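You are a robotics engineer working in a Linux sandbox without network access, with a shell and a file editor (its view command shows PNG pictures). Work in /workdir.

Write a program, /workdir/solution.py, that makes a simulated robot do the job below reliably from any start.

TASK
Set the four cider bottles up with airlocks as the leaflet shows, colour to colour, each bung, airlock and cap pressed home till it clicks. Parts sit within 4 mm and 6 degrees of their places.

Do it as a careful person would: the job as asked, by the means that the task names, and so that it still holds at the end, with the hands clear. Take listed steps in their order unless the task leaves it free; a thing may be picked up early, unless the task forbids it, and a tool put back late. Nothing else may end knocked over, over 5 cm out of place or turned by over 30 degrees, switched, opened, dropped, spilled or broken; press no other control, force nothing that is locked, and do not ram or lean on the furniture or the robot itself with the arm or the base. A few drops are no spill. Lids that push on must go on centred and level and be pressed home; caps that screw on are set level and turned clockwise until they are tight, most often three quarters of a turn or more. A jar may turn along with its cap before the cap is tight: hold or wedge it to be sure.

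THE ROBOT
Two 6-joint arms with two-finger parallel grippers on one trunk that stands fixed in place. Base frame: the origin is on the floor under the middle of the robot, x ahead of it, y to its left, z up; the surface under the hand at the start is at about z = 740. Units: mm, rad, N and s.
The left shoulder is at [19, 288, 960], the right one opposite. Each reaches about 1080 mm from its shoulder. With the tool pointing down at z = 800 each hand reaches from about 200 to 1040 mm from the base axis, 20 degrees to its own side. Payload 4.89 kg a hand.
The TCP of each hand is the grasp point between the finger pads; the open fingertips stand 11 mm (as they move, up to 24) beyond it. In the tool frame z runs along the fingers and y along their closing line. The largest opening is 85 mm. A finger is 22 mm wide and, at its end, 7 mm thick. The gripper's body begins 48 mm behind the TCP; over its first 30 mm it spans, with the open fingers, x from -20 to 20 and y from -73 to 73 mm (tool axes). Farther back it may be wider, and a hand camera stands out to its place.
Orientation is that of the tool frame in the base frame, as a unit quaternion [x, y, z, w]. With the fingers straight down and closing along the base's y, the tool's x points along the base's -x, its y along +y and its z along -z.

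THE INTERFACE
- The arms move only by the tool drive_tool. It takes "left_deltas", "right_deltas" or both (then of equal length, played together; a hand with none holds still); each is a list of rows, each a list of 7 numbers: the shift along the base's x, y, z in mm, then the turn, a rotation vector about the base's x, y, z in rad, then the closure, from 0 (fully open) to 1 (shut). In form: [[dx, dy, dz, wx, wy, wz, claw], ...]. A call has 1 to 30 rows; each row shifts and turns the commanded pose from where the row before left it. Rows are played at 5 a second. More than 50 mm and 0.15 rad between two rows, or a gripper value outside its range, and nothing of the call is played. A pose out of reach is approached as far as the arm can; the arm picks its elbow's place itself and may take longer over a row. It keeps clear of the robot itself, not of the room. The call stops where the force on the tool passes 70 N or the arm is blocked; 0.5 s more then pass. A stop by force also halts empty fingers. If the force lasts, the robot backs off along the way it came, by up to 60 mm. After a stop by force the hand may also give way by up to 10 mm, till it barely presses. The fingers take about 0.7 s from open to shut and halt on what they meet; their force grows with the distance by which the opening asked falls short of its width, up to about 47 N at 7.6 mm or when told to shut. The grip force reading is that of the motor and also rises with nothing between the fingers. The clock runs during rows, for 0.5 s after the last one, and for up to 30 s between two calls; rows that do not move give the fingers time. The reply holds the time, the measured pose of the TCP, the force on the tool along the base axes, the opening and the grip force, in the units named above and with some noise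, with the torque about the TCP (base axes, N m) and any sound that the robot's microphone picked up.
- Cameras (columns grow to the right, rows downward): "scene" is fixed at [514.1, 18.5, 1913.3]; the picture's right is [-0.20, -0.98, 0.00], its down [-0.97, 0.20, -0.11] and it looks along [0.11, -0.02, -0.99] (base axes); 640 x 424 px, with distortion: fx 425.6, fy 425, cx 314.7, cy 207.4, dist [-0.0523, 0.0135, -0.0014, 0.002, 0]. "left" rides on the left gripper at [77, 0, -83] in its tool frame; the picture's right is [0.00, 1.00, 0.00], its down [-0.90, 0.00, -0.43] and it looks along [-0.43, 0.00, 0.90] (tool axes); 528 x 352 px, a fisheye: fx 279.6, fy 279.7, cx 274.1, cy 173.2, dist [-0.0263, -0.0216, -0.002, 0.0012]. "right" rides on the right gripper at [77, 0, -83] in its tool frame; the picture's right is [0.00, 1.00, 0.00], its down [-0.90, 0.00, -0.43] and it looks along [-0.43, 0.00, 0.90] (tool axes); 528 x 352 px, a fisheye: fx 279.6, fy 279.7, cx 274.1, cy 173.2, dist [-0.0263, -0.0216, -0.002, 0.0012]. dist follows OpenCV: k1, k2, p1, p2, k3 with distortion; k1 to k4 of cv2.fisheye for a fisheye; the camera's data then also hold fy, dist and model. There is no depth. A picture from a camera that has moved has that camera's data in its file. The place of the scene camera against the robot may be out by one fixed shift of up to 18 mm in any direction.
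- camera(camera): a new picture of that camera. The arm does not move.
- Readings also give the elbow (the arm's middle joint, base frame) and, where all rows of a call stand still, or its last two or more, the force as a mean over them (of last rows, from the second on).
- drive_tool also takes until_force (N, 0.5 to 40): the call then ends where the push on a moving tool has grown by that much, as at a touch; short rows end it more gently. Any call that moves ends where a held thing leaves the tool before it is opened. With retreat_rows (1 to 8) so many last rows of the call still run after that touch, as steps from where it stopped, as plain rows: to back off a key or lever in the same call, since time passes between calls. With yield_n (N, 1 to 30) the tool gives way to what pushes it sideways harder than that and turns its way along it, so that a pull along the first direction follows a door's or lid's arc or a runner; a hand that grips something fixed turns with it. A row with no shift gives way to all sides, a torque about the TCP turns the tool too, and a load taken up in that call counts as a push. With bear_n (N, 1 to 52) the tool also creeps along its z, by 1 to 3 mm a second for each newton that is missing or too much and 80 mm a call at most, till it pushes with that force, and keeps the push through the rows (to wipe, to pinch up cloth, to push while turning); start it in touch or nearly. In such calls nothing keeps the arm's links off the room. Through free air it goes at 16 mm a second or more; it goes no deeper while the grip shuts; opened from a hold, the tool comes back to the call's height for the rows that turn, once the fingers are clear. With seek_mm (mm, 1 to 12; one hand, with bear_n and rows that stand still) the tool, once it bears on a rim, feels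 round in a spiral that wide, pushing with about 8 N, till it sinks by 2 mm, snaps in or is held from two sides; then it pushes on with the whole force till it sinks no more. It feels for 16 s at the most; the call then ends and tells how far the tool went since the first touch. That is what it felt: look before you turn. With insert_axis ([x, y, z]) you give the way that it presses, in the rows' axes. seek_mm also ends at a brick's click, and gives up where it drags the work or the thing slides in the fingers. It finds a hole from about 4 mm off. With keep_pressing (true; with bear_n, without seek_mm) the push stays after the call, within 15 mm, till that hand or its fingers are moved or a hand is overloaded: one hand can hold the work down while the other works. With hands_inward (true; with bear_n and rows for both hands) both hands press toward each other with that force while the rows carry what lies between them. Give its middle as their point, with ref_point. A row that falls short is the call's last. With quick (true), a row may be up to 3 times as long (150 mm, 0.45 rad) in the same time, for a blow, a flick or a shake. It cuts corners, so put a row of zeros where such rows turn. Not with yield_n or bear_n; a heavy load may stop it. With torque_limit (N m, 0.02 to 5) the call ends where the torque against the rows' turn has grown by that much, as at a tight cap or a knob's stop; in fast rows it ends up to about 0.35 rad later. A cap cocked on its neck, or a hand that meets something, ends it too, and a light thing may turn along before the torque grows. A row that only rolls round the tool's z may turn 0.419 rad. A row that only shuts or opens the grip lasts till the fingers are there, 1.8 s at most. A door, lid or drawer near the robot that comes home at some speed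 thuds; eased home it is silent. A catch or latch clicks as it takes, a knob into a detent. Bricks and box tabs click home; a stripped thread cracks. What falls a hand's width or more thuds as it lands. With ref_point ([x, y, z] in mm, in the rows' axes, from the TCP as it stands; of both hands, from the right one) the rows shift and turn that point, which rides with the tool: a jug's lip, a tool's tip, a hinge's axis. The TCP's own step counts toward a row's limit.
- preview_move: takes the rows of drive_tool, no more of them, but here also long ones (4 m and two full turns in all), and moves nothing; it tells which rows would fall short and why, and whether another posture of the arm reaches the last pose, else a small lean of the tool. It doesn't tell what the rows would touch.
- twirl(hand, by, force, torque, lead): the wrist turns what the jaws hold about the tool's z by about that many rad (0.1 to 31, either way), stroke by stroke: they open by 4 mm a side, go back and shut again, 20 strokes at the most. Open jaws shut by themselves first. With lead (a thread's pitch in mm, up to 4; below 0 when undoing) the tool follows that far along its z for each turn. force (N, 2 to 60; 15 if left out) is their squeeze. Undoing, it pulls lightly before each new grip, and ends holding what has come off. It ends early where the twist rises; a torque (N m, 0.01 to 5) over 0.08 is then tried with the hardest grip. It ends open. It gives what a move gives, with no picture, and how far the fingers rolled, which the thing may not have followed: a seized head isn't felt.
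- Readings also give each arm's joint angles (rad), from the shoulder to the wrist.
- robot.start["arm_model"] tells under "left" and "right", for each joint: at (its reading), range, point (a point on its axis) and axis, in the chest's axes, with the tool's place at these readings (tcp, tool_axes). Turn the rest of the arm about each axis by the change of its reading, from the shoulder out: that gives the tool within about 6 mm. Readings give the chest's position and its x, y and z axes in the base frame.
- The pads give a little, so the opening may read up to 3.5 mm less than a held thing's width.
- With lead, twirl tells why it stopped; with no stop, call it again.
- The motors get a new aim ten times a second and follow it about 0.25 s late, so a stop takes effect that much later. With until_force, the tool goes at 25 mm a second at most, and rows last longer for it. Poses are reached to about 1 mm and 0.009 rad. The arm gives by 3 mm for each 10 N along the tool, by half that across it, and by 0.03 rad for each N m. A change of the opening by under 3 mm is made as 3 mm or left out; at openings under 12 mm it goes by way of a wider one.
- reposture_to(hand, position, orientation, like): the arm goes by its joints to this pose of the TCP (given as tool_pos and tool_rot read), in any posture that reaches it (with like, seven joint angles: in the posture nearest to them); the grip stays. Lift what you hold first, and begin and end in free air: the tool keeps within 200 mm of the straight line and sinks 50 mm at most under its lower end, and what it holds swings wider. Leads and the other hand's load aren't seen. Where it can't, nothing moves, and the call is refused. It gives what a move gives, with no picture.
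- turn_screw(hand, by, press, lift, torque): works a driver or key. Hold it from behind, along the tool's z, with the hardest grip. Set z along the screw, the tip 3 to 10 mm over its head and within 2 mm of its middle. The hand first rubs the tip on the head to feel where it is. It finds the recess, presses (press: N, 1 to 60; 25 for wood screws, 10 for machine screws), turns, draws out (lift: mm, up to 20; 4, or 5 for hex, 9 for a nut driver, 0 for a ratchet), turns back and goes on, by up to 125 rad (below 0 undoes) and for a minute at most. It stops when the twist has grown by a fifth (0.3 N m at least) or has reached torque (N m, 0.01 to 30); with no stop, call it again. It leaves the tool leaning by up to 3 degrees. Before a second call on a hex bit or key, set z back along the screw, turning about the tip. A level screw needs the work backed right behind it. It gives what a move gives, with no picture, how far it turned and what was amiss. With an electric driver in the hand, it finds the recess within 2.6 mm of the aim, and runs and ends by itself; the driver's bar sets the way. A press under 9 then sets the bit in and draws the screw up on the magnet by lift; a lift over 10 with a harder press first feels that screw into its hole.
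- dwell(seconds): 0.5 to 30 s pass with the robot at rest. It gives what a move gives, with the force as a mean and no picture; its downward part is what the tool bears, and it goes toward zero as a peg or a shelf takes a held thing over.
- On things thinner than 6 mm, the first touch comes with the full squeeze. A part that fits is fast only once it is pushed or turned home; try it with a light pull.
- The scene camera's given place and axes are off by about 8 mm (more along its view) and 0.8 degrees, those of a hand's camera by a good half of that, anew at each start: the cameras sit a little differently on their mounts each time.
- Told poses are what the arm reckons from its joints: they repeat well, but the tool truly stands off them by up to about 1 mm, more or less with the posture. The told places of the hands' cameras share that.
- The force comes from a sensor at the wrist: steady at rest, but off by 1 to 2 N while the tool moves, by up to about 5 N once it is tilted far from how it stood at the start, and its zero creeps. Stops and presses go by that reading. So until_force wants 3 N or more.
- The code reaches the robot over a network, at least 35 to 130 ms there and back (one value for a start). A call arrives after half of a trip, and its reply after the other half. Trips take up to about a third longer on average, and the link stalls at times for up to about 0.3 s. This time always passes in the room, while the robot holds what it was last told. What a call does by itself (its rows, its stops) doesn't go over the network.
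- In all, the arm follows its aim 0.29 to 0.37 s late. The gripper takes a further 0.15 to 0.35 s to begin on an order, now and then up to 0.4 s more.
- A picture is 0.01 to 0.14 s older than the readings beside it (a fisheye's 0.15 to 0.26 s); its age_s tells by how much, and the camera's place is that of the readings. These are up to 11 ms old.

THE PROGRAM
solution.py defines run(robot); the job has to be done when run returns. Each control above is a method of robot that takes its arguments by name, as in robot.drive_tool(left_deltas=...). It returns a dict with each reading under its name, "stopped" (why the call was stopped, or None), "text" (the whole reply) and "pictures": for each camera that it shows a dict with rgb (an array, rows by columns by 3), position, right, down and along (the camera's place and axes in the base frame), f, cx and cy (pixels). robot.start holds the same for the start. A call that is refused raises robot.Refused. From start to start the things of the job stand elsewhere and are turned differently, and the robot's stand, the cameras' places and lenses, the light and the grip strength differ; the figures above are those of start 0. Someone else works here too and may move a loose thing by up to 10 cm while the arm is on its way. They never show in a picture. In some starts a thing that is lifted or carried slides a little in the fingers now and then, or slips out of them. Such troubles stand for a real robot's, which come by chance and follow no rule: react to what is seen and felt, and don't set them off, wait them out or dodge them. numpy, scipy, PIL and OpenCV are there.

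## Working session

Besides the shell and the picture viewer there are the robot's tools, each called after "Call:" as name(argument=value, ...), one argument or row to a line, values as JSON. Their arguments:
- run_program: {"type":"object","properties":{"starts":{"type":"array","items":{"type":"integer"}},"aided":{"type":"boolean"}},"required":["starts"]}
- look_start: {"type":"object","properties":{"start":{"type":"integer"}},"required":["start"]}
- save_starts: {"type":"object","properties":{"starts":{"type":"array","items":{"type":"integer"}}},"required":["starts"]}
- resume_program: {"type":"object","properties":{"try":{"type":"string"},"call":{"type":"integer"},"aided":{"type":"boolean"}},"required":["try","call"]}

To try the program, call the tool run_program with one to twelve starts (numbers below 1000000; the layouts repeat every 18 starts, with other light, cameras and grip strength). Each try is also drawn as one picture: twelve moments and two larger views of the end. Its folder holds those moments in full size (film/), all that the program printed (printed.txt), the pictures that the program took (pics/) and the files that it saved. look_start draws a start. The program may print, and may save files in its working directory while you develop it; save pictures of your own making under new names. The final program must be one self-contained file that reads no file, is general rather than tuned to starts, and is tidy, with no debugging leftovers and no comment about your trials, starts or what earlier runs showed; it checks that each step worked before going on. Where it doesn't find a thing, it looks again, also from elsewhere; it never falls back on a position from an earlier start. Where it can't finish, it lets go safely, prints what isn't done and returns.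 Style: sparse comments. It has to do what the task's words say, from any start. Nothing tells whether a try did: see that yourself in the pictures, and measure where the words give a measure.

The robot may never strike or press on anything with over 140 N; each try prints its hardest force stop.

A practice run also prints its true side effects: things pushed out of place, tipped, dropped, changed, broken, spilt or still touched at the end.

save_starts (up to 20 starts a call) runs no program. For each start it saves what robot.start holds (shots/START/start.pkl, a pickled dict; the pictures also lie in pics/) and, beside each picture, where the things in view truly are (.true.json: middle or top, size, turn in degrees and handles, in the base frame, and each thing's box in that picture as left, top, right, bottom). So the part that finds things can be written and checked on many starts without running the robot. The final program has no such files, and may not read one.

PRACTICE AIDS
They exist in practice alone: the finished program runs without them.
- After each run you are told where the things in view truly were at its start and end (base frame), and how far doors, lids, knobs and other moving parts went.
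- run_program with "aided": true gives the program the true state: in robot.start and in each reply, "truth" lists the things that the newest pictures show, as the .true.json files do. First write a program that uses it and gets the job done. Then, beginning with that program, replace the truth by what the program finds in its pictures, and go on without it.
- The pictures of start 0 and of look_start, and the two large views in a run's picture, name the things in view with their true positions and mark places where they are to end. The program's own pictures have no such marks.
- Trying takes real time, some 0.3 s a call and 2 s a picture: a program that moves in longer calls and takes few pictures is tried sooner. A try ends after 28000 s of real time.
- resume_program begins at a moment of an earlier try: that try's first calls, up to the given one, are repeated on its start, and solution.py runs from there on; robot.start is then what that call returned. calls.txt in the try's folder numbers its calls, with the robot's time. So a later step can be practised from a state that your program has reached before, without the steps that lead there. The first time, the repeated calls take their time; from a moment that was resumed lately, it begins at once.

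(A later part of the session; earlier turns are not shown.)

```bash
cd /workdir && cat src/30_find.py src/40_arm.py
```

```text
def first_hit(things, view, uv):
    """For each pixel, the index of the nearest thing (-1 for none) and its look there."""
    rays = view.rays(uv.reshape(-1, 2))
    depth, look = np.moveaxis(np.array([thing.cast(view.eye, rays) for thing in things]), 1, 0)
    nearest = depth.argmin(0)
    return (np.where(np.isfinite(depth.min(0)), nearest, -1).reshape(uv.shape[:-1]),
            look[nearest, np.arange(len(rays))].reshape(uv.shape[:-1]))


def in_line(thing, scene, view):
    """The thing, followed by whatever may overlap it in the picture."""
    def cone(t):
        return np.arcsin(min(1, t.size / norm(t.p - view.eye)))

    ray = unit(thing.p - view.eye)
    return [thing] + [t for t in scene if t is not thing
                      and unit(t.p - view.eye) @ ray > np.cos(cone(t) + cone(thing))]


def edges(thing, view, scene, reach):
    """Measures the paint's border: its points, their pull on the picture, how far off they show, how many were due."""
    points, tangents = thing.lines(view.eye, 3 * norm(thing.p - view.eye) / view.focal[0])
    uv = view.project(points)
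    normal = unit(view.project(points + 0.1 * tangents) - uv)[:, ::-1] * [1, -1]
    things = in_line(thing, scene, view)
    who, look = first_hit(things, view, uv[:, None] + np.array([-2.5, -1.2, -0.12, 0.12, 1.2, 2.5])[:, None] * normal[:, None])
    own = (who == 0) & (look == PAINT)
    alike = np.array([t.colour == thing.colour for t in things] + [False])[who] & np.isin(look, (PAINT, NAME))
    forward = own[:, 1:3].all(1) & ~alike[:, 3:].any(1)
    keep = (forward | (own[:, 3:5].all(1) & ~alike[:, :3].any(1))) & view.shows(points)
    if not keep.any():
        return np.zeros((0, 3)), np.zeros((0, 3)), np.zeros(0), 0
    normal = np.where(forward[:, None], normal, -normal)[keep]
    points, uv = points[keep], uv[keep]

    def profile(image, offsets):
        return sample(image, uv[:, None] + offsets[..., None] * normal[:, None])

    offsets = np.arange(-reach, reach + 0.1, 0.5)
    strength = view.strength(thing.colour)
    step = (profile(strength, offsets - 1.3) - profile(strength, offsets + 1.3)) * (1 - 0.35 * (offsets / reach) ** 2)
    off = offsets[step.argmax(1)]
    for _ in range(2):
        rgb = profile(view.balanced, off[:, None] + np.linspace(-2.25, 2.25, 10))
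        change = rgb[:, 0] - rgb[:, -1]
        level = ((rgb - rgb[:, -1:]) * change[:, None]).sum(-1) / ((change ** 2).sum(-1)[:, None] + 1e-6)
        off = off + np.clip(0.5 * np.clip(level, 0, 1).sum(1) - 2.5, -1, 1)
    found = (step.max(1) > 0.08) & (norm(change, axis=1) > 0.1)
    pull = np.stack([((view.project(points + 0.1 * e) - uv) * normal).sum(1) * 10 for e in np.eye(3)], 1)
    return points[found], pull[found], off[found], len(points)


def fit(things, views, scene, spread, frame=np.eye(3), pivot=None, reaches=(5, 3, 2)):
    """Moves the things as one body onto their borders in the pictures.

    `spread` is how far they may be off: three shifts along and three turns about the frame's axes.
    Returns the share of the border that was found in place, and how many of its points were due.
    """
    pivot = things[0].p if pivot is None else pivot
    stiffness, total = np.diag(1 / np.square(spread, dtype=float)), np.zeros(6)
    for reach in reaches:
        seen = [edges(thing, view, scene, reach) for thing in things for view in views]
        points, pull, off = (np.concatenate([s[i] for s in seen]) for i in range(3))
        due = sum(s[3] for s in seen)
        if len(off) < 8:
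            return 0.0, due
        slope = np.hstack([pull @ frame, np.cross(points - pivot, pull) @ frame])
        step = np.zeros(6)
        for scale in np.geomspace(reach, max(0.45, reach / 5), 5):
            weighted = slope.T / (1 + ((off - slope @ step) / scale) ** 2)
            step = np.linalg.solve(weighted @ slope + stiffness, weighted @ off - stiffness @ total)
        total += step
        move, spin = frame @ step[:3], frame @ step[3:]
        for thing in things:
            thing.shift(move + (turn(spin) - np.eye(3)) @ (thing.p - pivot), spin)
        pivot = pivot + move
    return (np.abs(off - slope @ step) < 1).sum() / due, due


ON_TABLE = (20, 20, 0.01, 1e-4, 1e-4, 0.5)


def agreement(part, view, scene):
    """Overlap between the part's paint and that colour in the picture, and the pixels of paint in view."""
    scale = view.focal[0] / norm(part.p - view.eye)
    u, v = across(part.axis)
    corners = np.array(list(product((-1, 1), repeat=3))) * [RADIUS[part.kind] + 3, RADIUS[part.kind] + 3, HALF[part.kind] + 3]
    corners = view.project(part.p + corners @ np.array([u, v, part.axis]))
    lo, hi = corners.min(0), corners.max(0)
    if (hi < 0).any() or (lo > view.rgb.shape[1::-1]).any():
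        return 0.0, 0.0
    pitch = max(1.0, (hi - lo).max() / 34)
    uv = np.stack(np.meshgrid(*(np.arange(a, b + pitch, pitch) for a, b in zip(lo, hi))), -1)
    things = in_line(part, scene, view)
    who, look = first_hit(things, view, uv)
    alike = np.array([t is not part and t.colour == part.colour for t in things] + [False])[who]
    paint = (who == 0) & (look == PAINT)
    size = 2 * int(np.ceil(4.5 * scale / pitch)) + 1
    around = cv2.dilate((who == 0).astype(np.uint8), cv2.getStructuringElement(cv2.MORPH_ELLIPSE, (size, size))) > 0
    usable = sample(view.usable, uv) > 0.99
    counts = around & ~alike & (look >= PLAIN) & usable
    if (paint & usable).sum() <= 0.6 * (part.cast(view.eye, view.rays(uv.reshape(-1, 2)))[1] == PAINT).sum():
        return 0.0, 0.0
    shown, paint = sample(view.member(part.colour), uv)[counts], paint[counts]
    return np.minimum(shown, paint).sum() / (np.maximum(shown, paint).sum() + 1e-6), paint.sum() * pitch ** 2


def score(part, views, scene):
    overlap, area = np.array([agreement(part, view, scene) for view in views]).T
    return float(overlap @ np.sqrt(area) / (np.sqrt(area).sum() + 2))


def best_views(p, views, count=8):
    return sorted((v for v in views if v.shows(p)[0]), key=lambda v: norm(p - v.eye))[:count]


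def read_label(bottle, views, scene):
    """Finds the side on which the name breaks the bottle's band, and how clearly all of it shows."""
    u, v = across(bottle.axis)
    angles = np.radians(np.arange(360))[:, None]
    out = np.cos(angles) * u + np.sin(angles) * v
    points = bottle.p + RADIUS["bottle"] * out + (LABEL_HEIGHT + np.array([-5, 0, 5]))[:, None, None] * bottle.axis
    blank, weight = np.full(360, 0.02), np.full(360, 0.05)
    bottle.label = None
    for view in views:
        uv = view.project(points)
        facing = np.maximum((unit(view.eye - points) * out).sum(-1) - 0.15, 0) * 250 / norm(view.eye - bottle.p)
        w = facing * view.shows(points) * (first_hit(in_line(bottle, scene, view), view, uv)[0] == 0)
        strength = sample(view.strength(bottle.colour), uv)
        if (w > 0).sum() > 60:
            full = max(np.percentile(strength[w > 0], 85), TINTS[bottle.colour][3])
            blank, weight = blank + (w * ramp(strength / full, 0.7, 0.2)).sum(0), weight + w.sum(0)
    window = np.where(np.abs(wrap(angles[:, 0])) < 0.55, 1.0, 0.0)
    window = window * (1.3 - np.abs(wrap(angles[:, 0])))
    middle = np.argmax(np.fft.irfft(np.fft.rfft(blank / weight) * np.fft.rfft(window)))
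    near = (middle + np.arange(-42, 43)) % 360
    bottle.label = unit((blank / weight)[near] @ out[near])
    bottle.clarity = weight[near[4:-4]].min() * ((blank / weight)[near].mean() > 0.41)


# Other ways to rest than upright: the upward part of the axis, and the height of the middle.
UPSETS = {"bottle": [(0, 33.2)], "bung": [(-1, 13), (0.46, 14.1), (0, 17.5)], "airlock": [(-1, 39)],
          "float": [(0, 10.5)], "cap": [(0, 20.5)]}
# From this hollowness on, an end counts as the open one.
HOLLOW = {"float": 0.2, "cap": 0.07}
# Heights at which a patch of paint may lie on each part.
PATCHES = {"bottle": [-8], "bung": [4, 7], "airlock": [-5, 15, 35], "float": [0, 12, 18], "cap": [3]}


def resting_guesses(kind, colour, view, uv, neighbours, upset):
    """For each way to rest on the table, parts that would show a patch of their paint at this pixel."""
    def guess(axis, height, patch):
        p = view.on_plane(uv, TABLE + height + patch * axis[2]) - patch * axis
        if kind == "bottle":
            p = p + 24 * axis[2] * unit((p - view.eye) * [1, 1, 0])
        return Part(kind, colour, p, axis)

    ways = []
    for rise, height in [(1, HALF[kind])] + (UPSETS[kind] if upset else []):
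        if abs(rise) == 1:
            ways.append([guess(rise * UP, height, patch) for patch in PATCHES[kind]])
        else:
            axes = rise * UP + np.sqrt(1 - rise ** 2) * heading(np.arange(16) * np.pi / 8)
            ways.append([guess(axis, height, PATCHES[kind][0]) for axis in axes])
    if kind == "airlock":
        spans = view.on_plane(neighbours, TABLE + RADIUS[kind]) - view.on_plane(uv, TABLE + RADIUS[kind])
        ways.append([guess(unit(span), RADIUS[kind], 36 - norm(span)) for span in spans if 38 < norm(span) < 68])
    return ways


def on_table(p):
    return 380 < p[0] < 1250 and abs(p[1]) < 850


def play(part):
    """How a part that rests on the table may differ from its estimate."""
    may_lean = part.axis[2] > 0.7 if part.kind == "airlock" else part.kind == "bung" and abs(part.axis[2]) < 0.7
    return (20, 20, 2, 0.2, 0.2, 0.5) if may_lean and part.p[2] < TABLE + 60 else ON_TABLE


def hollowness(part, normal, views):
    """How much darker the end that faces this way is inside than on its rim."""
    u, v = across(normal)
    t = np.arange(24)[:, None] * np.pi / 12
    middle = part.p + HALF[part.kind] * normal
    radii = RADIUS[part.kind] - np.arange(1, 8.6, 0.75)
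    rings = middle + radii[:, None, None] * (np.cos(t) * u + np.sin(t) * v)
    marks = []
    for view in best_views(middle, [view for view in views if unit(view.eye - middle) @ normal > 0.4], 3):
        _, saturation, value = np.moveaxis(sample(view.hsv, view.project(rings)), -1, 0)
        level = value * (1 if part.colour == "white" else saturation) + 1e-3
        marks.append(np.percentile((1 - level[4:] / level[:-4]).max(0), 60))
    return np.median(marks) if marks else HOLLOW[part.kind]


def settle(part, views, scene):
    """Fits a resting part to all pictures that show it. Returns how well it explains them."""
    views = best_views(part.p, views)
    if not views:
        return 0.0
    if part.kind == "bottle":
        read_label(part, views, scene)
    share = fit([part], views, scene, play(part), reaches=(4, 3, 2))[0]
    usual = part.kind == "airlock" or part.axis[2] > 0.98
    quality = np.sqrt(share * score(part, views, scene)) * (1 if usual else 0.95)
    if part.kind in HOLLOW and hollowness(part, part.axis, views) > hollowness(part, -part.axis, views):
        part.axis = -part.axis
    return quality


def detect(colour, kinds, views, scene, upset=False):
    """The parts of this colour that rest on the table, surest first, each with its score."""
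    found = []
    for view in views:
        mask = (view.member(colour) * view.usable > 0.5).astype(np.uint8)
        if colour == "white":
            mask = cv2.morphologyEx(mask, cv2.MORPH_OPEN, np.ones((5, 5), np.uint8))
        _, labels, stats, middles = cv2.connectedComponentsWithStats(mask)
        blobs = [i for i in np.argsort(-stats[:, 4]) if i and stats[i, 4] >= 25]
        for i in blobs:
            spot = view.on_plane(middles[i], TABLE + 25)
            area = stats[i, 4] * (norm(spot - view.eye) / view.focal[0]) ** 2
            if not 100 < area < 5000 or norm(spot - view.eye) > 650 or not on_table(spot):
                continue
            sure = [part for part, quality in found if quality > 0.62 and not upset] + [t for t in scene if t.colour == colour]
            if sure and (first_hit(sure, view, np.argwhere(labels == i)[::5, ::-1] * 1.0)[0] >= 0).mean() > 0.6:
                continue
            ray = view.rays(middles[i:i + 1])
            behind = min(t.cast(view.eye, ray)[0][0] for t in scene) + 45
            for kind in kinds:
                for guesses in resting_guesses(kind, colour, view, middles[i], middles[blobs], upset):
                    marked = [(agreement(g, view, scene)[0], g) for g in guesses
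                              if norm(g.p - view.eye) < behind and all(t.distance(g.p) > 4 for t in scene)]
                    mark, part = max(marked, key=lambda pair: pair[0], default=(0, None))
                    if mark > 0.25 and fit([part], [view], scene, ON_TABLE, reaches=(7, 4, 3))[0] > 0.3:
                        found.append((part, settle(part, views, scene)))
    chosen = []
    for part, quality in sorted(found, key=lambda f: -f[1]):
        if quality > 0.4 and all(min(c.distance(part.p), part.distance(c.p)) > 4 for c, _ in chosen):
            chosen.append((part, quality))
    return chosen


def plan_view(views, colour, points):
    """How much of the colour the views show at these points."""
    total, weight = 0, 1e-3
    for view in views:
        w = view.shows(points) * (300 / norm(points - view.eye, axis=-1)) ** 2
        total, weight = total + w * sample(view.member(colour), view.project(points)), weight + w
    return (total / weight).astype(np.float32)


def find_block(views, colour, size, scene=()):
    """The block of this colour and size on the table, or None."""
    cell = 4.0
    x, y = np.meshgrid(np.arange(400, 1200, cell), np.arange(-760, 760, cell))
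    points = np.stack([x, y, 0 * x + TABLE + size[2]], -1)
    shown = plan_view(views, colour, points)
    span = np.arange(-52, 53) * cell
    best = (0.45, None)
    for yaw in np.radians(np.arange(0, 180, 3)):
        axes = turn(yaw * UP)
        gap = outside(np.abs(np.stack(np.meshgrid(span, span), -1) @ axes[:2, :2]) - size[:2] / 2)
        inner, border = gap < 0, (gap > 6) & (gap < 26)
        match = cv2.filter2D(shown, -1, (inner / inner.sum() - border / border.sum()).astype(np.float32))
        if match.max() > best[0]:
            best = (match.max(), Box(points.reshape(-1, 3)[match.argmax()] - size[2] / 2 * UP, axes, size / 2, colour))
    block = best[1]
    if block and best_views(block.p, views):
        fit([block], best_views(block.p, views), scene, ON_TABLE, reaches=(7, 4, 2))
    return block


def read_tags(stand, views):
    """Turns the stand's frame so that its tags lie at -y, and returns each colour's pocket along x."""
    along = np.linspace(-25, 25, 11)
    local = np.array([[(x + a, TAG_Y, stand.half[2]) for a in along] for x in POCKETS])
    readings = []
    for axes in (stand.axes, stand.axes * [-1, -1, 1]):
        shown = np.array([plan_view(views, c, stand.p + local @ axes.T).mean(1) for c in COLOURS])
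        rows, pockets = linear_sum_assignment(-shown)
        readings.append((shown[rows, pockets].mean(), axes, pockets))
    quality, stand.axes, pockets = max(readings, key=lambda r: r[0])
    return {c: POCKETS[i] for c, i in zip(COLOURS, pockets)} if quality > 0.25 else None


def find_leaflet(points):
    """A slab round the leaning board on which many of the features lie, or None."""
    points = points[(points[:, 2] > TABLE + 10) & (points[:, 2] < TABLE + 350) & (norm(points[:, :2], axis=1) < 1500)]
    if len(points) < 30:
        return None
    trios = points[np.random.default_rng(0).integers(len(points), size=(3000, 3))]
    normals = unit(np.cross(trios[:, 1] - trios[:, 0], trios[:, 2] - trios[:, 0]))
    near = np.abs(points @ normals.T - (trios[:, 0] * normals).sum(1)) < 3
    on = points[near[:, np.argmax(near.sum(0) * (np.abs(np.abs(normals[:, 2]) - 0.55) < 0.35))]]
    if len(on) < 25:
        return None
    normal = np.linalg.svd(on - on.mean(0), full_matrices=False)[2][2]
    normal *= np.sign(normal[2])
    side = unit(np.cross(UP, normal))
    axes = np.array([side, np.cross(normal, side), normal]).T
    local = (on - on.mean(0)) @ axes
    lo = np.array([np.percentile(local[:, 0], 2) - 35, (TABLE - on[:, 2].mean()) / axes[2, 1], -150])
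    hi = np.array([np.percentile(local[:, 0], 98) + 35, lo[1] + 300, 2])
    return Box(on.mean(0) + axes @ (lo + hi) / 2, axes, (hi - lo) / 2, "paper")


# The robot rounds each row to these steps.
GRAIN = np.array([0.1, 0.1, 0.1, 0.001, 0.001, 0.001])


class Arm:
    """One arm with its gripper and camera. A held part's pose follows the tool."""

    def __init__(self, robot, name):
        self.robot, self.name = robot, name
        self.side = 1 if name == "left" else -1
        model = robot.start["arm_model"][name]
        points, axes = np.array(model["point"]), np.array(model["axis"])
        self.base = points[0] + robot.start["chest position"]
        self.upper, self.fore = (norm(np.cross(points[i] - points[j], axes[1])) for i, j in ((3, 1), (4, 3)))
        self.offset = (points[5] - points[0]) @ axes[1]
        self.wrist = abs((points[6] - points[5]) @ axes[5])
        self.hand = abs((model["tcp"] - points[5]) @ axes[6])
        self.rest = Pose(np.array([420, 560 * self.side, TABLE + 360]), tool_axes(heading(0), 0))
        self.mount = np.zeros(6)
        self.held, self.claw, self.clicked = None, 0.0, False
        self.read(robot.start)
        self.aim = self.pose

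    def read(self, reply):
        pose = Pose(np.array(reply[f"{self.name}_tool_pos"], float),
                    Rotation.from_quat(reply[f"{self.name}_tool_rot"]).as_matrix())
        if self.held:
            change = pose.axes @ self.pose.axes.T
            self.held.shift(pose.p + change @ (self.held.p - self.pose.p) - self.held.p, turn_vector(change))
        self.pose, self.width = pose, reply[f"{self.name}_width"]
        self.force = np.array(reply[f"{self.name}_contact_force"], float)
        self.torque = np.array(reply[f"{self.name}_ft_torque"], float)
        self.clicked |= any(word in str(reply.get("heard")) for word in ("snap", "click"))

    def swing(self, pose):
        """The heading of the plane in which the arm bends."""
        wrist = pose.backed(self.hand).p - self.base
        return bearing(wrist) - np.arcsin(np.clip(self.offset / norm(wrist[..., :2], axis=-1), -1, 1))

    def posture(self, pose):
        """How hard the poses are for the arm (infinite if out of reach), and points along its wrist and forearm."""
        along, wrist, swing = pose.axes[..., 2], pose.backed(self.hand).p, self.swing(pose)
        lateral = heading(swing + np.pi / 2)
        link = unit(np.cross(along, lateral))
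        knee = wrist - self.wrist * link
        end = knee - self.offset * lateral
        stretch = norm(end - self.base, axis=-1)
        slack = self.upper + self.fore - stretch
        roll = np.arccos(np.clip(-(link * pose.axes[..., 0]).sum(-1), -1, 1))
        folded = -np.sign(self.offset) * (along * lateral).sum(-1) > 0.8
        possible = ((slack > 10) & (stretch > 200) & (roll < 2.95) & (along[..., 2] < -0.42)
                    & (self.side * swing > -1.05) & ~folded)
        strain = 2 * np.exp(-slack / 15) + np.exp(4 * (roll - 2.9)) + 0.1 * roll + (1 + along[..., 2])
        cosine = np.clip((self.fore ** 2 + stretch ** 2 - self.upper ** 2) / (2 * self.fore * stretch), -1, 1)[..., None]
        back = unit(self.base - end)
        forearm = cosine * back + np.sqrt(1 - cosine ** 2) * np.cross(lateral, back)
        points = [wrist + 30 * along, wrist - 25 * along, knee + 40 * link, knee - 25 * link, (knee + end) / 2,
                  end - 0.15 * self.offset * lateral] + [end + d * forearm for d in (50, 110, 170, 230)]
        return np.where(possible, strain, np.inf), np.stack(points, -2)

    def gaps(self, pose, width, things, load=None):
        balls = hand_balls(width) if load is None else np.vstack([hand_balls(width), load])
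        limb = self.posture(pose)[1]
        return clearance(np.concatenate([pose.place(balls[:, :3]), limb], -2),
                         np.append(balls[:, 3], [55] * limb.shape[-2]), things)

    def drive(self, rows, **options):
        """Plays the rows. Returns whether a touch that was asked for ended them."""
        for i in range(0, len(rows), 30):
            chunk = [[*map(float, row), self.claw] for row in rows[i:i + 30]]
            try:
                reply = self.robot.drive_tool(**{f"{self.name}_deltas": chunk}, **options)
            except self.robot.Refused as refusal:
                self.aim = self.pose
                raise Trouble(f"a move was refused: {refusal}") from None
            self.read(reply)
            trace(self, reply, len(chunk), options)  #D
            if reply["stopped"]:
                self.aim = self.pose
            if self.held and self.width < 4:
                part, self.held, self.aim = self.held, None, self.pose
                raise Trouble(f"the {part} is not in the hand")
            if reply["stopped"] and not options:
                raise Trouble(f"the {self.name} arm was stopped: {reply['stopped']}")
            if reply["stopped"]:
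                return True
        return False

    def follow(self, way, leeway=4, **options):
        p, axes = np.vstack([[self.aim.p], way.p]), np.vstack([[self.aim.axes], way.axes])
        rows = np.hstack([np.diff(p, axis=0), turn_vector(axes[1:] @ np.swapaxes(axes[:-1], 1, 2))])
        rows = np.diff(np.round(rows.cumsum(0) / GRAIN), axis=0, prepend=0) * GRAIN
        self.aim = way[-1]
        touched = self.drive(np.vstack([rows, np.zeros(6)]), **options)
        off, askew = self.pose.p - self.aim.p, turn_vector(self.pose.axes @ self.aim.axes.T)
        if norm(off) > leeway or norm(askew) > leeway / 80:
            self.aim = self.pose
            raise Trouble(f"the {self.name} arm fell short")
        if norm(off) < 3:
            self.aim = Pose(self.aim.p + 0.2 * off, turn(0.2 * askew) @ self.aim.axes)
        return touched

    def slide(self, goal, stride=20, leeway=4):
        self.follow(between(self.aim, goal, stride), leeway)

    def touch(self, goal, force=5, stride=4):
        return self.follow(between(self.aim, goal, stride), 3 + force, until_force=force)

    def grip(self, width):
        if abs(closure(width) - self.claw) > 0.01:
            self.claw = closure(width)
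            self.drive(np.zeros((1, 6)))

    def route(self, goal, things):
        """The lowest clear way to the goal: up, across and down. If need be, the hand draws in to turn."""
        load = None
        if self.held:
            load = part_balls(self.held)
            load[:, :3] = (load[:, :3] - self.pose.p) @ self.pose.axes

        def least_gap(way):
            return np.min(self.gaps(way, self.width, things, load))

        def clear(way, gap):
            return np.isfinite(self.posture(way)[0][:-1]).all() and least_gap(way) > gap

        def drawn_in(pose, by=0, to=np.inf):
            outward = heading(self.swing(pose))
            return pose.moved(-max(by, (pose.p - self.base) @ outward - to) * outward)

        def exits(pose, level):
            tops = [drawn_in(pose, by).moved(max(0, level - pose.p[2]) * UP) for by in (0, 35, 110)]
            return [top for top in tops if clear(between(pose, top, 10), min(least_gap(pose) - 1.5, 4))]

        start = self.aim
        for span, level in product((np.inf, 560), np.arange(min(start.p[2], goal.p[2]), TABLE + 480, 20)):
            for a, d, laps in product(exits(start, level), exits(goal, level), (0, 1, -1)):
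                b, c = drawn_in(a, to=span), drawn_in(d, to=span)
                if all(clear(leg, 14) for leg in (between(a, b, 12), between(b, c, 12, laps), between(c, d, 12))):
                    return (between(start, a, 25), between(a, b, 42), between(b, c, 42, laps), between(c, d, 42),
                            between(d, goal, 20))
        raise Trouble(f"the {self.name} arm finds no clear way")

    def travel(self, goal, things):
        for leg in self.route(goal, things):
            if len(leg.p) > 1 or norm(leg.p - self.aim.p) + norm(leg.axes - self.aim.axes) > 0.01:
                self.follow(leg)

    def look(self):
        picture = self.robot.camera(camera=self.name)["pictures"][self.name]
        view = View(picture, self.mount, [self.pose.place(corners) for corners in finger_outlines(self.width)])
        snapshot(self, view)  #D
        return view
```

```bash
cd /workdir && cat src/50_plan.py src/60_job.py
```

```text
# Ways to hold each part: the heights on it that the pads stay over (from above) or under (from below),
# how far they stay back from its axis, its width there, and a cost.
HOLDS = {
    "bottle": [(43, 65, 0, 33, 0)],
    "bung": [(2.5, 11.8, 0, 35, 0)],
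    "airlock": [(0, 30, 0, 34, 0), (14, 44, 0, 34, 0.3), (-12, 16, 0, 34, 0.3), (0, 30, 6, 34, 1.5), (-45, -19, 0, 9.4, 2)],
    "float": [(10, -10, 0, 21, 0), (0, 0, 6.5, 21, 2)],
    "cap": [(-4.8, 4.8, 0, 41, 0)],
}
LEAN_COST = {"bottle": 2, "bung": 2, "airlock": 0.7, "float": 3, "cap": 3}
SPINS = np.radians(np.arange(0, 360, 10))
PAD = 11.0
RELAY_COST = 6.0


@dataclass(frozen=True)
class Grip:
    pitch: float
    height: float
    setback: float
    width: float
    cost: float
    roll: float = 0.0

    def pose(self, part, spin):
        """The tool's pose when it holds the part from this side."""
        front = part.label if part.label is not None else heading(0) if abs(part.axis[2]) > 0.7 else -UP
        side = unit(np.cross(part.axis, front))
        ahead = heading(spin) @ np.array([np.cross(side, part.axis), side, part.axis])
        pads = part.p + self.height * part.axis - self.setback * np.sign(self.pitch) * ahead
        axes = tool_axes(ahead, self.pitch, part.axis) @ turn(self.roll * UP)
        return Pose(pads, axes).backed(tip_depth(self.width) - PAD)


def grips_for(kind):
    grips = []
    for (floor, ceiling, setback, width, cost), pitch in product(HOLDS[kind], np.radians(np.arange(-180, 180, 15))):
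        down = np.cos(pitch)
        corner = PAD * (abs(down) + abs(np.sin(pitch)))
        height = floor + corner if down > -0.01 else ceiling - corner
        if HALF[kind] * abs(down) - height * down <= 27:
            grips.append(Grip(pitch, height, setback, width, cost))
    if kind == "airlock":  # by its two ends, for when it lies along something
        grips += [Grip(np.pi / 2, 0, 0, 2 * HALF[kind], 2, roll) for roll in (-np.pi / 2, np.pi / 2)]
    return grips


def pushes_for(kind):
    """Ways to set the lowest edges of both fingertips on the part's top."""
    pitches = np.radians([0, 15, -15, 30, -30, 45, -45])
    return [Grip(pitch, HALF[kind] + PAD * (c + s), PAD * (s - c), 22, 4 * s)
            for pitch, c, s in zip(pitches, np.cos(pitches), np.abs(np.sin(pitches)))]


GRIPS = {kind: grips_for(kind) for kind in KINDS}


@dataclass
class Transfer:
    """Taking a part with one grip and setting it down as `target` shows it."""
    cost: float
    arm: Arm
    grip: Grip
    take_spin: float
    leave_spin: float
    target: Part


def approach(pose):
    """The poses that the hand passes on its way to and from this one."""
    stops = [pose, pose.backed(25), pose.backed(55), pose.moved(30 * UP), pose.moved(30 * UP).backed(45)]
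    return Pose(np.array([s.p for s in stops]), np.array([s.axes for s in stops]))


def effort(part, arms, things, grips=None):
    """The cost of holding the part where it is, by arm, grip and spin."""
    grips = grips or GRIPS[part.kind]
    poses = [grip.pose(part, SPINS) for grip in grips]
    poses = approach(Pose(np.array([s.p for s in poses]), np.array([s.axes for s in poses])))
    widths = np.array([grip.width for grip in grips])[:, None]
    costs = []
    for arm in arms:
        cost = arm.posture(poses)[0].max(0)
        for width in np.unique(widths):
            chosen = np.isfinite(cost) & (widths == width)
            if chosen.any():
                gap, headroom = (g.min(0) for g in arm.gaps(poses[:, chosen], min(width + 8, WIDE), things))
                cost[chosen] += np.where((gap > 1.5) & (headroom > 1.5), 4 * np.exp(-np.abs(gap) / 6), np.inf)
        costs.append(cost)
    return np.array(costs)


def transfer(part, taking, target, leaving, arms):
    grips = GRIPS[part.kind]
    lean = np.sin([grip.pitch for grip in grips])
    awkward = (2 * LEAN_COST[part.kind] + (lean < 0)) * lean ** 2 * (1 if target.home else 0.2)
    cost = taking[..., None] + leaving[..., None, :] + (awkward + [grip.cost for grip in grips])[:, None, None]
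    if part.kind == "bottle":
        off = np.abs(wrap(SPINS[:, None] - SPINS))
        cost = cost + (3 * (off > 0.01) if target.home else 0) + 0.5 * off
    best = np.unravel_index(cost.argmin(), cost.shape)
    return Transfer(cost[best], arms[best[0]], grips[best[1]], SPINS[best[2]], SPINS[best[3]], target)


def free_spots(area, things, arms):
    """A few open places on the table that both arms reach well."""
    x, y = np.meshgrid(np.arange(480, 900, 20.0), np.arange(-400, 401, 20.0))
    spots = np.array([(a, b, TABLE + 10) for a, b in zip(x.flat, y.flat) if cv2.pointPolygonTest(area, (a, b), True) > 0])
    room = np.min([thing.distance(spots) for thing in things], 0)
    worth = 5 * np.minimum(room, 70) - np.max([norm(spots - arm.base, axis=1) for arm in arms], 0).clip(800)
    chosen = []
    for i in np.argsort(-worth):
        if room[i] > 42 and len(chosen) < 4 and all(norm(spots[i] - other) > 80 for other in chosen):
            chosen.append(spots[i])
    return [spot - 10 * UP for spot in chosen]


def stopovers(part, spots):
    """Ways in which the part could wait at these spots for a new grip."""
    poses = []
    if part.kind != "airlock":
        poses += [(spot + HALF[part.kind] * UP, UP) for spot in spots]
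    if part.kind == "airlock" or part.axis[2] < 0.7:
        poses += [(spot + RADIUS[part.kind] * UP, a) for spot in spots for a in heading(np.arange(6) * np.pi / 3)]
    return [replace(part, p=p, axis=axis, home=False) for p, axis in poses]


def cheapest(options):
    best = min(options, key=lambda option: option.cost, default=None)
    return best if best and np.isfinite(best.cost) else None


def relays(part, taking, goal, seating, arms, things, area):
    """Transfers to a stopover, each with the cost of the whole way to the goal."""
    options = []
    for stop in stopovers(part, free_spots(area, things, arms)) if np.isfinite(taking).any() else []:
        waiting = effort(stop, arms, things)
        options.append(transfer(part, taking, stop, waiting, arms))
        options[-1].cost += RELAY_COST + min(transfer(stop, waiting, goal, seating, arms).cost, 40)
    return options


def vantages(point, side, distance):
    """Tool poses from which the camera sees the point, and how far each is from the wished slant view."""
    swing, slope = np.radians(list(product((0, 35, -35, 75, -75, 130, -130, 180), (45, 58, 72)))).T
    rays = -np.cos(slope)[:, None] * heading(bearing(side) + swing) - np.sin(slope)[:, None] * UP
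    axes = tool_axes(heading(SPINS[::2, None]), np.radians([-30, -15, 0, 15, 30, 45])).reshape(-1, 3, 3)
    seen = np.einsum("ri,aij->raj", rays, axes)
    awry = ((seen[..., 0] + 0.24) / 0.27) ** 2 + (seen[..., 1] / 0.5) ** 2
    ray, tool = np.nonzero((awry < 1) & (seen[..., 2] > 0))
    poses = Pose(point - distance * rays[ray] - axes[tool] @ LENS, axes[tool])
    return poses, awry[ray, tool] + 2 * np.abs(swing[ray]) + 3 * slope[ray]


# Where the left hand surveys from: x, y, height over the table, heading and pitch. The right hand mirrors it.
SURVEY = [(560, 450, 280, 0, 0), (850, 420, 280, 0, 0), (850, 130, 280, 0, 0), (560, 130, 280, 0, 0),
          (740, 160, 220, 110, 15), (700, 180, 220, 55, 0), (720, 200, 210, 30, -20), (620, 260, 210, -30, 22),
          (700, 240, 220, -90, 0), (760, 220, 220, -150, -15)]


class Bench:
    """What is known about the table, and the looking that keeps it up to date."""

    def __init__(self, robot):
        self.arms = [Arm(robot, "left"), Arm(robot, "right")]
        self.parts = [Part(kind, "white" if kind == "float" else colour) for kind in KINDS for colour in COLOURS]
        self.stacks = {colour: [] for colour in COLOURS}
        self.stand = self.rack = self.leaflet = self.pockets = self.area = None
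        self.last_seen = {}
        _D['job'] = self  #D

    def scene(self, *without):
        known = [self.stand, self.rack, self.leaflet] + [part for part in self.parts if part.p is not None]
        return [thing for thing in known if thing and thing not in without]

    def goal(self, part, colour):
        """The part as it is to sit on this colour's stack. A label not yet read goes to the robot's side."""
        stack, label = self.stacks[colour], None
        below = stack[0].p if stack else self.stand.p + self.pockets[colour] * self.stand.axes[:, 0]
        if part.kind == "bottle":
            front = -self.stand.axes[:, 1]
            label = front if part.clarity >= LEGIBLE or front[0] < 0 else -front
        return replace(part, p=np.append(below[:2], TABLE + HOME[part.kind]), axis=UP, label=label, home=True)

    def travel(self, arm, pose):
        if arm is not self.arm:
            self.travel(self.arm, self.arm.rest)
            self.arm = arm
        idle = [Box(a.pose.p + 180 * UP, np.eye(3), np.array([120, 80, 200])) for a in self.arms if a is not arm]
        arm.travel(pose, self.scene(arm.held) + idle)

    def survey(self):
        features, views = [], []
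        for arm in self.arms:
            arm.slide(arm.rest, 42)
        for arm in self.arms:
            for x, y, z, yaw, pitch in SURVEY:
                axes = tool_axes(heading(np.radians(yaw * arm.side)), np.radians(pitch))
                self.travel(arm, Pose(np.array([x, y * arm.side, TABLE + z]), axes))
                views.append(arm.look())
            features.append(calibrate(views[-len(SURVEY):]))
        self.leaflet = find_leaflet(np.vstack(features))
        self.rack = find_block(views, "brown", RACK_SIZE)
        if not self.place_stand(views):
            self.search_stand()
        self.discover(views, False)
        self.area = cv2.convexHull(np.float32([thing.p[:2] for thing in self.scene(self.leaflet)]))

    def place_stand(self, views):
        """Finds the stand in the pictures; what is on it goes along. Returns whether it was there."""
        mounted = [part for stack in self.stacks.values() for part in stack]
        stand = find_block(views, "wood", STAND_SIZE, mounted)
        pockets = stand and read_tags(stand, views)
        log('stand', stand and stand.p, pockets)  #D
        if pockets:
            for part in mounted:
                change = stand.axes @ self.stand.axes.T
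                part.shift(stand.p + change @ (part.p - self.stand.p) - part.p, turn_vector(change))
            self.stand, self.pockets = stand, pockets
        return bool(pockets)

    def search_stand(self):
        for spot in self.spots_near(self.stand.p if self.stand else np.array([750, 0, TABLE])):
            if self.place_stand([self.view_of(spot, heading(angle), 330) for angle in (1.4, np.pi, -1.4)]):
                return
        raise Trouble("the stand was not found")

    @staticmethod
    def spots_near(point):
        spots = [np.array([x, y, TABLE]) for x in (580, 880) for y in (-500, -250, 0, 250, 520)]
        return [np.append(point[:2], TABLE)] + sorted(spots, key=lambda spot: norm(spot - point))

    def discover(self, views, upset):
        """Looks through the pictures for the parts whose places are not known."""
        for colour in COLOURS + ("white",):
            lost = [part for part in self.parts if part.colour == colour and part.p is None]
            kinds = [kind for kind in KINDS if any(part.kind == kind for part in lost)]
            for found, quality in detect(colour, kinds, views, self.scene(), upset) if lost else []:
                part = next((part for part in lost if part.kind == found.kind and part.p is None), None)
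                log('found', found, found.p, found.axis, '%.2f' % quality, bool(part))  #D
                if part and quality > 0.5:
                    part.p, part.axis = found.p, found.axis
                    if part.kind == "bottle":
                        part.views = tuple(views)
                        read_label(part, views, self.scene())

    def view_of(self, point, side, distance=240):
        poses, cost = vantages(point, side, distance)
        costs = np.array([cost + arm.posture(poses)[0] + 2 * (arm is not self.arm)
                          + np.where(np.min(arm.gaps(poses, WIDE, self.scene()), 0) > 25, 0, np.inf) for arm in self.arms])
        which, best = np.unravel_index(costs.argmin(), costs.shape)
        if not np.isfinite(costs[which, best]):
            raise Trouble("there is no place to look from")
        self.travel(self.arms[which], poses[best])
        self.arm.grip(WIDE)
        return self.arm.look()

    def look_at_label(self, bottle):
        """Reads the label anew. A poor reading does not displace a better one that was carried along."""
        for _ in range(2):
            bottle.views += (self.view_of(bottle.p, bottle.label),)
            self.sight(bottle, best_views(bottle.p, bottle.views[:-1], 3) + [bottle.views[-1]])
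            trial = replace(bottle)
            read_label(trial, bottle.views, self.scene(bottle))
            log('label', bottle, '%.1f %.2f' % (np.degrees(bearing(bottle.label)), bottle.clarity), '-> %.1f %.2f' % (np.degrees(bearing(trial.label)), trial.clarity))  #D
            confirmed = trial.label @ bottle.label > 0.97
            if trial.clarity >= min(bottle.clarity, LEGIBLE):
                bottle.label, bottle.clarity = trial.label, trial.clarity
            if confirmed or trial.clarity >= LEGIBLE:
                return

    def forget(self, part):
        if part.p is not None:
            self.last_seen[part] = part.p
        part.p, part.clarity, part.views = None, 0.0, ()

    def find_on_seat(self, part, colour):
        goal, scene = self.goal(part, colour), self.scene()
        views = [self.view_of(goal.p, heading(angle), 200) for angle in (2.4, -2.4)]
        trials = [replace(goal, p=goal.p + share * ENTRY[part.kind] * UP, label=None) for share in (0, 0.5, 1)]
        shares = [fit([t], views, scene, (3, 3, 3, 0.02, 0.02, 1e-4), reaches=(8, 4, 2))[0] for t in trials]
        marks = np.sqrt([share * score(t, views, scene) for t, share in zip(trials, shares)])
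        log('on seat?', part, marks, [t.p - goal.p for t in trials])  #D
        if marks.max() > 0.55:
            part.p, part.axis = trials[marks.argmax()].p, trials[marks.argmax()].axis

    def search_around(self, part, spot):
        """Looks from two sides, and then more closely at whatever may be the part."""
        sides = heading([2.0, -2.0])
        views = [self.view_of(spot, side, 330) for side in sides]
        for found, _ in detect(part.colour, [part.kind], views, self.scene(), True)[:2]:
            if part.p is None:
                ends = (found.axis, -found.axis) if found.kind in HOLLOW and abs(found.axis[2]) < 0.7 else sides
                self.discover([self.view_of(found.p, side, 200) for side in ends] + views, True)

    def search(self, part, colour):
        """Looks for a lost part, first where it was last and then all over the table."""
        near = self.last_seen.get(part, self.stand.p)
        log('search', part, near)  #D
        if norm(near - self.goal(part, colour).p) < 100:
            self.find_on_seat(part, colour)
        for spot in self.spots_near(near):
            if part.p is None:
                self.search_around(part, spot)
        if part.p is None:
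            raise Trouble(f"the {part} was not found")

    def sight(self, part, views):
        """Refines a resting part's place, and makes sure that the newest picture shows it there."""
        trial, scene = replace(part), self.scene(part)
        fit([trial], views, scene, play(part), reaches=(7, 4, 2))
        share, due = fit([replace(trial)], views[-1:], scene, play(part), reaches=(2,))
        overlap, area = agreement(trial, views[-1], scene)
        log('sight', part, trial.p, 'moved', trial.p - part.p, trial.axis, 'share %.2f/%d overlap %.2f/%d' % (share, due, overlap, area))  #D
        if (due >= 20 and share < min(0.35, due / 200)) or (area > 500 and overlap < 0.3):
            raise Trouble(f"the {part} is no longer there")
        if due >= 20 and share > 0.45:
            part.p, part.axis = trial.p, trial.axis
```

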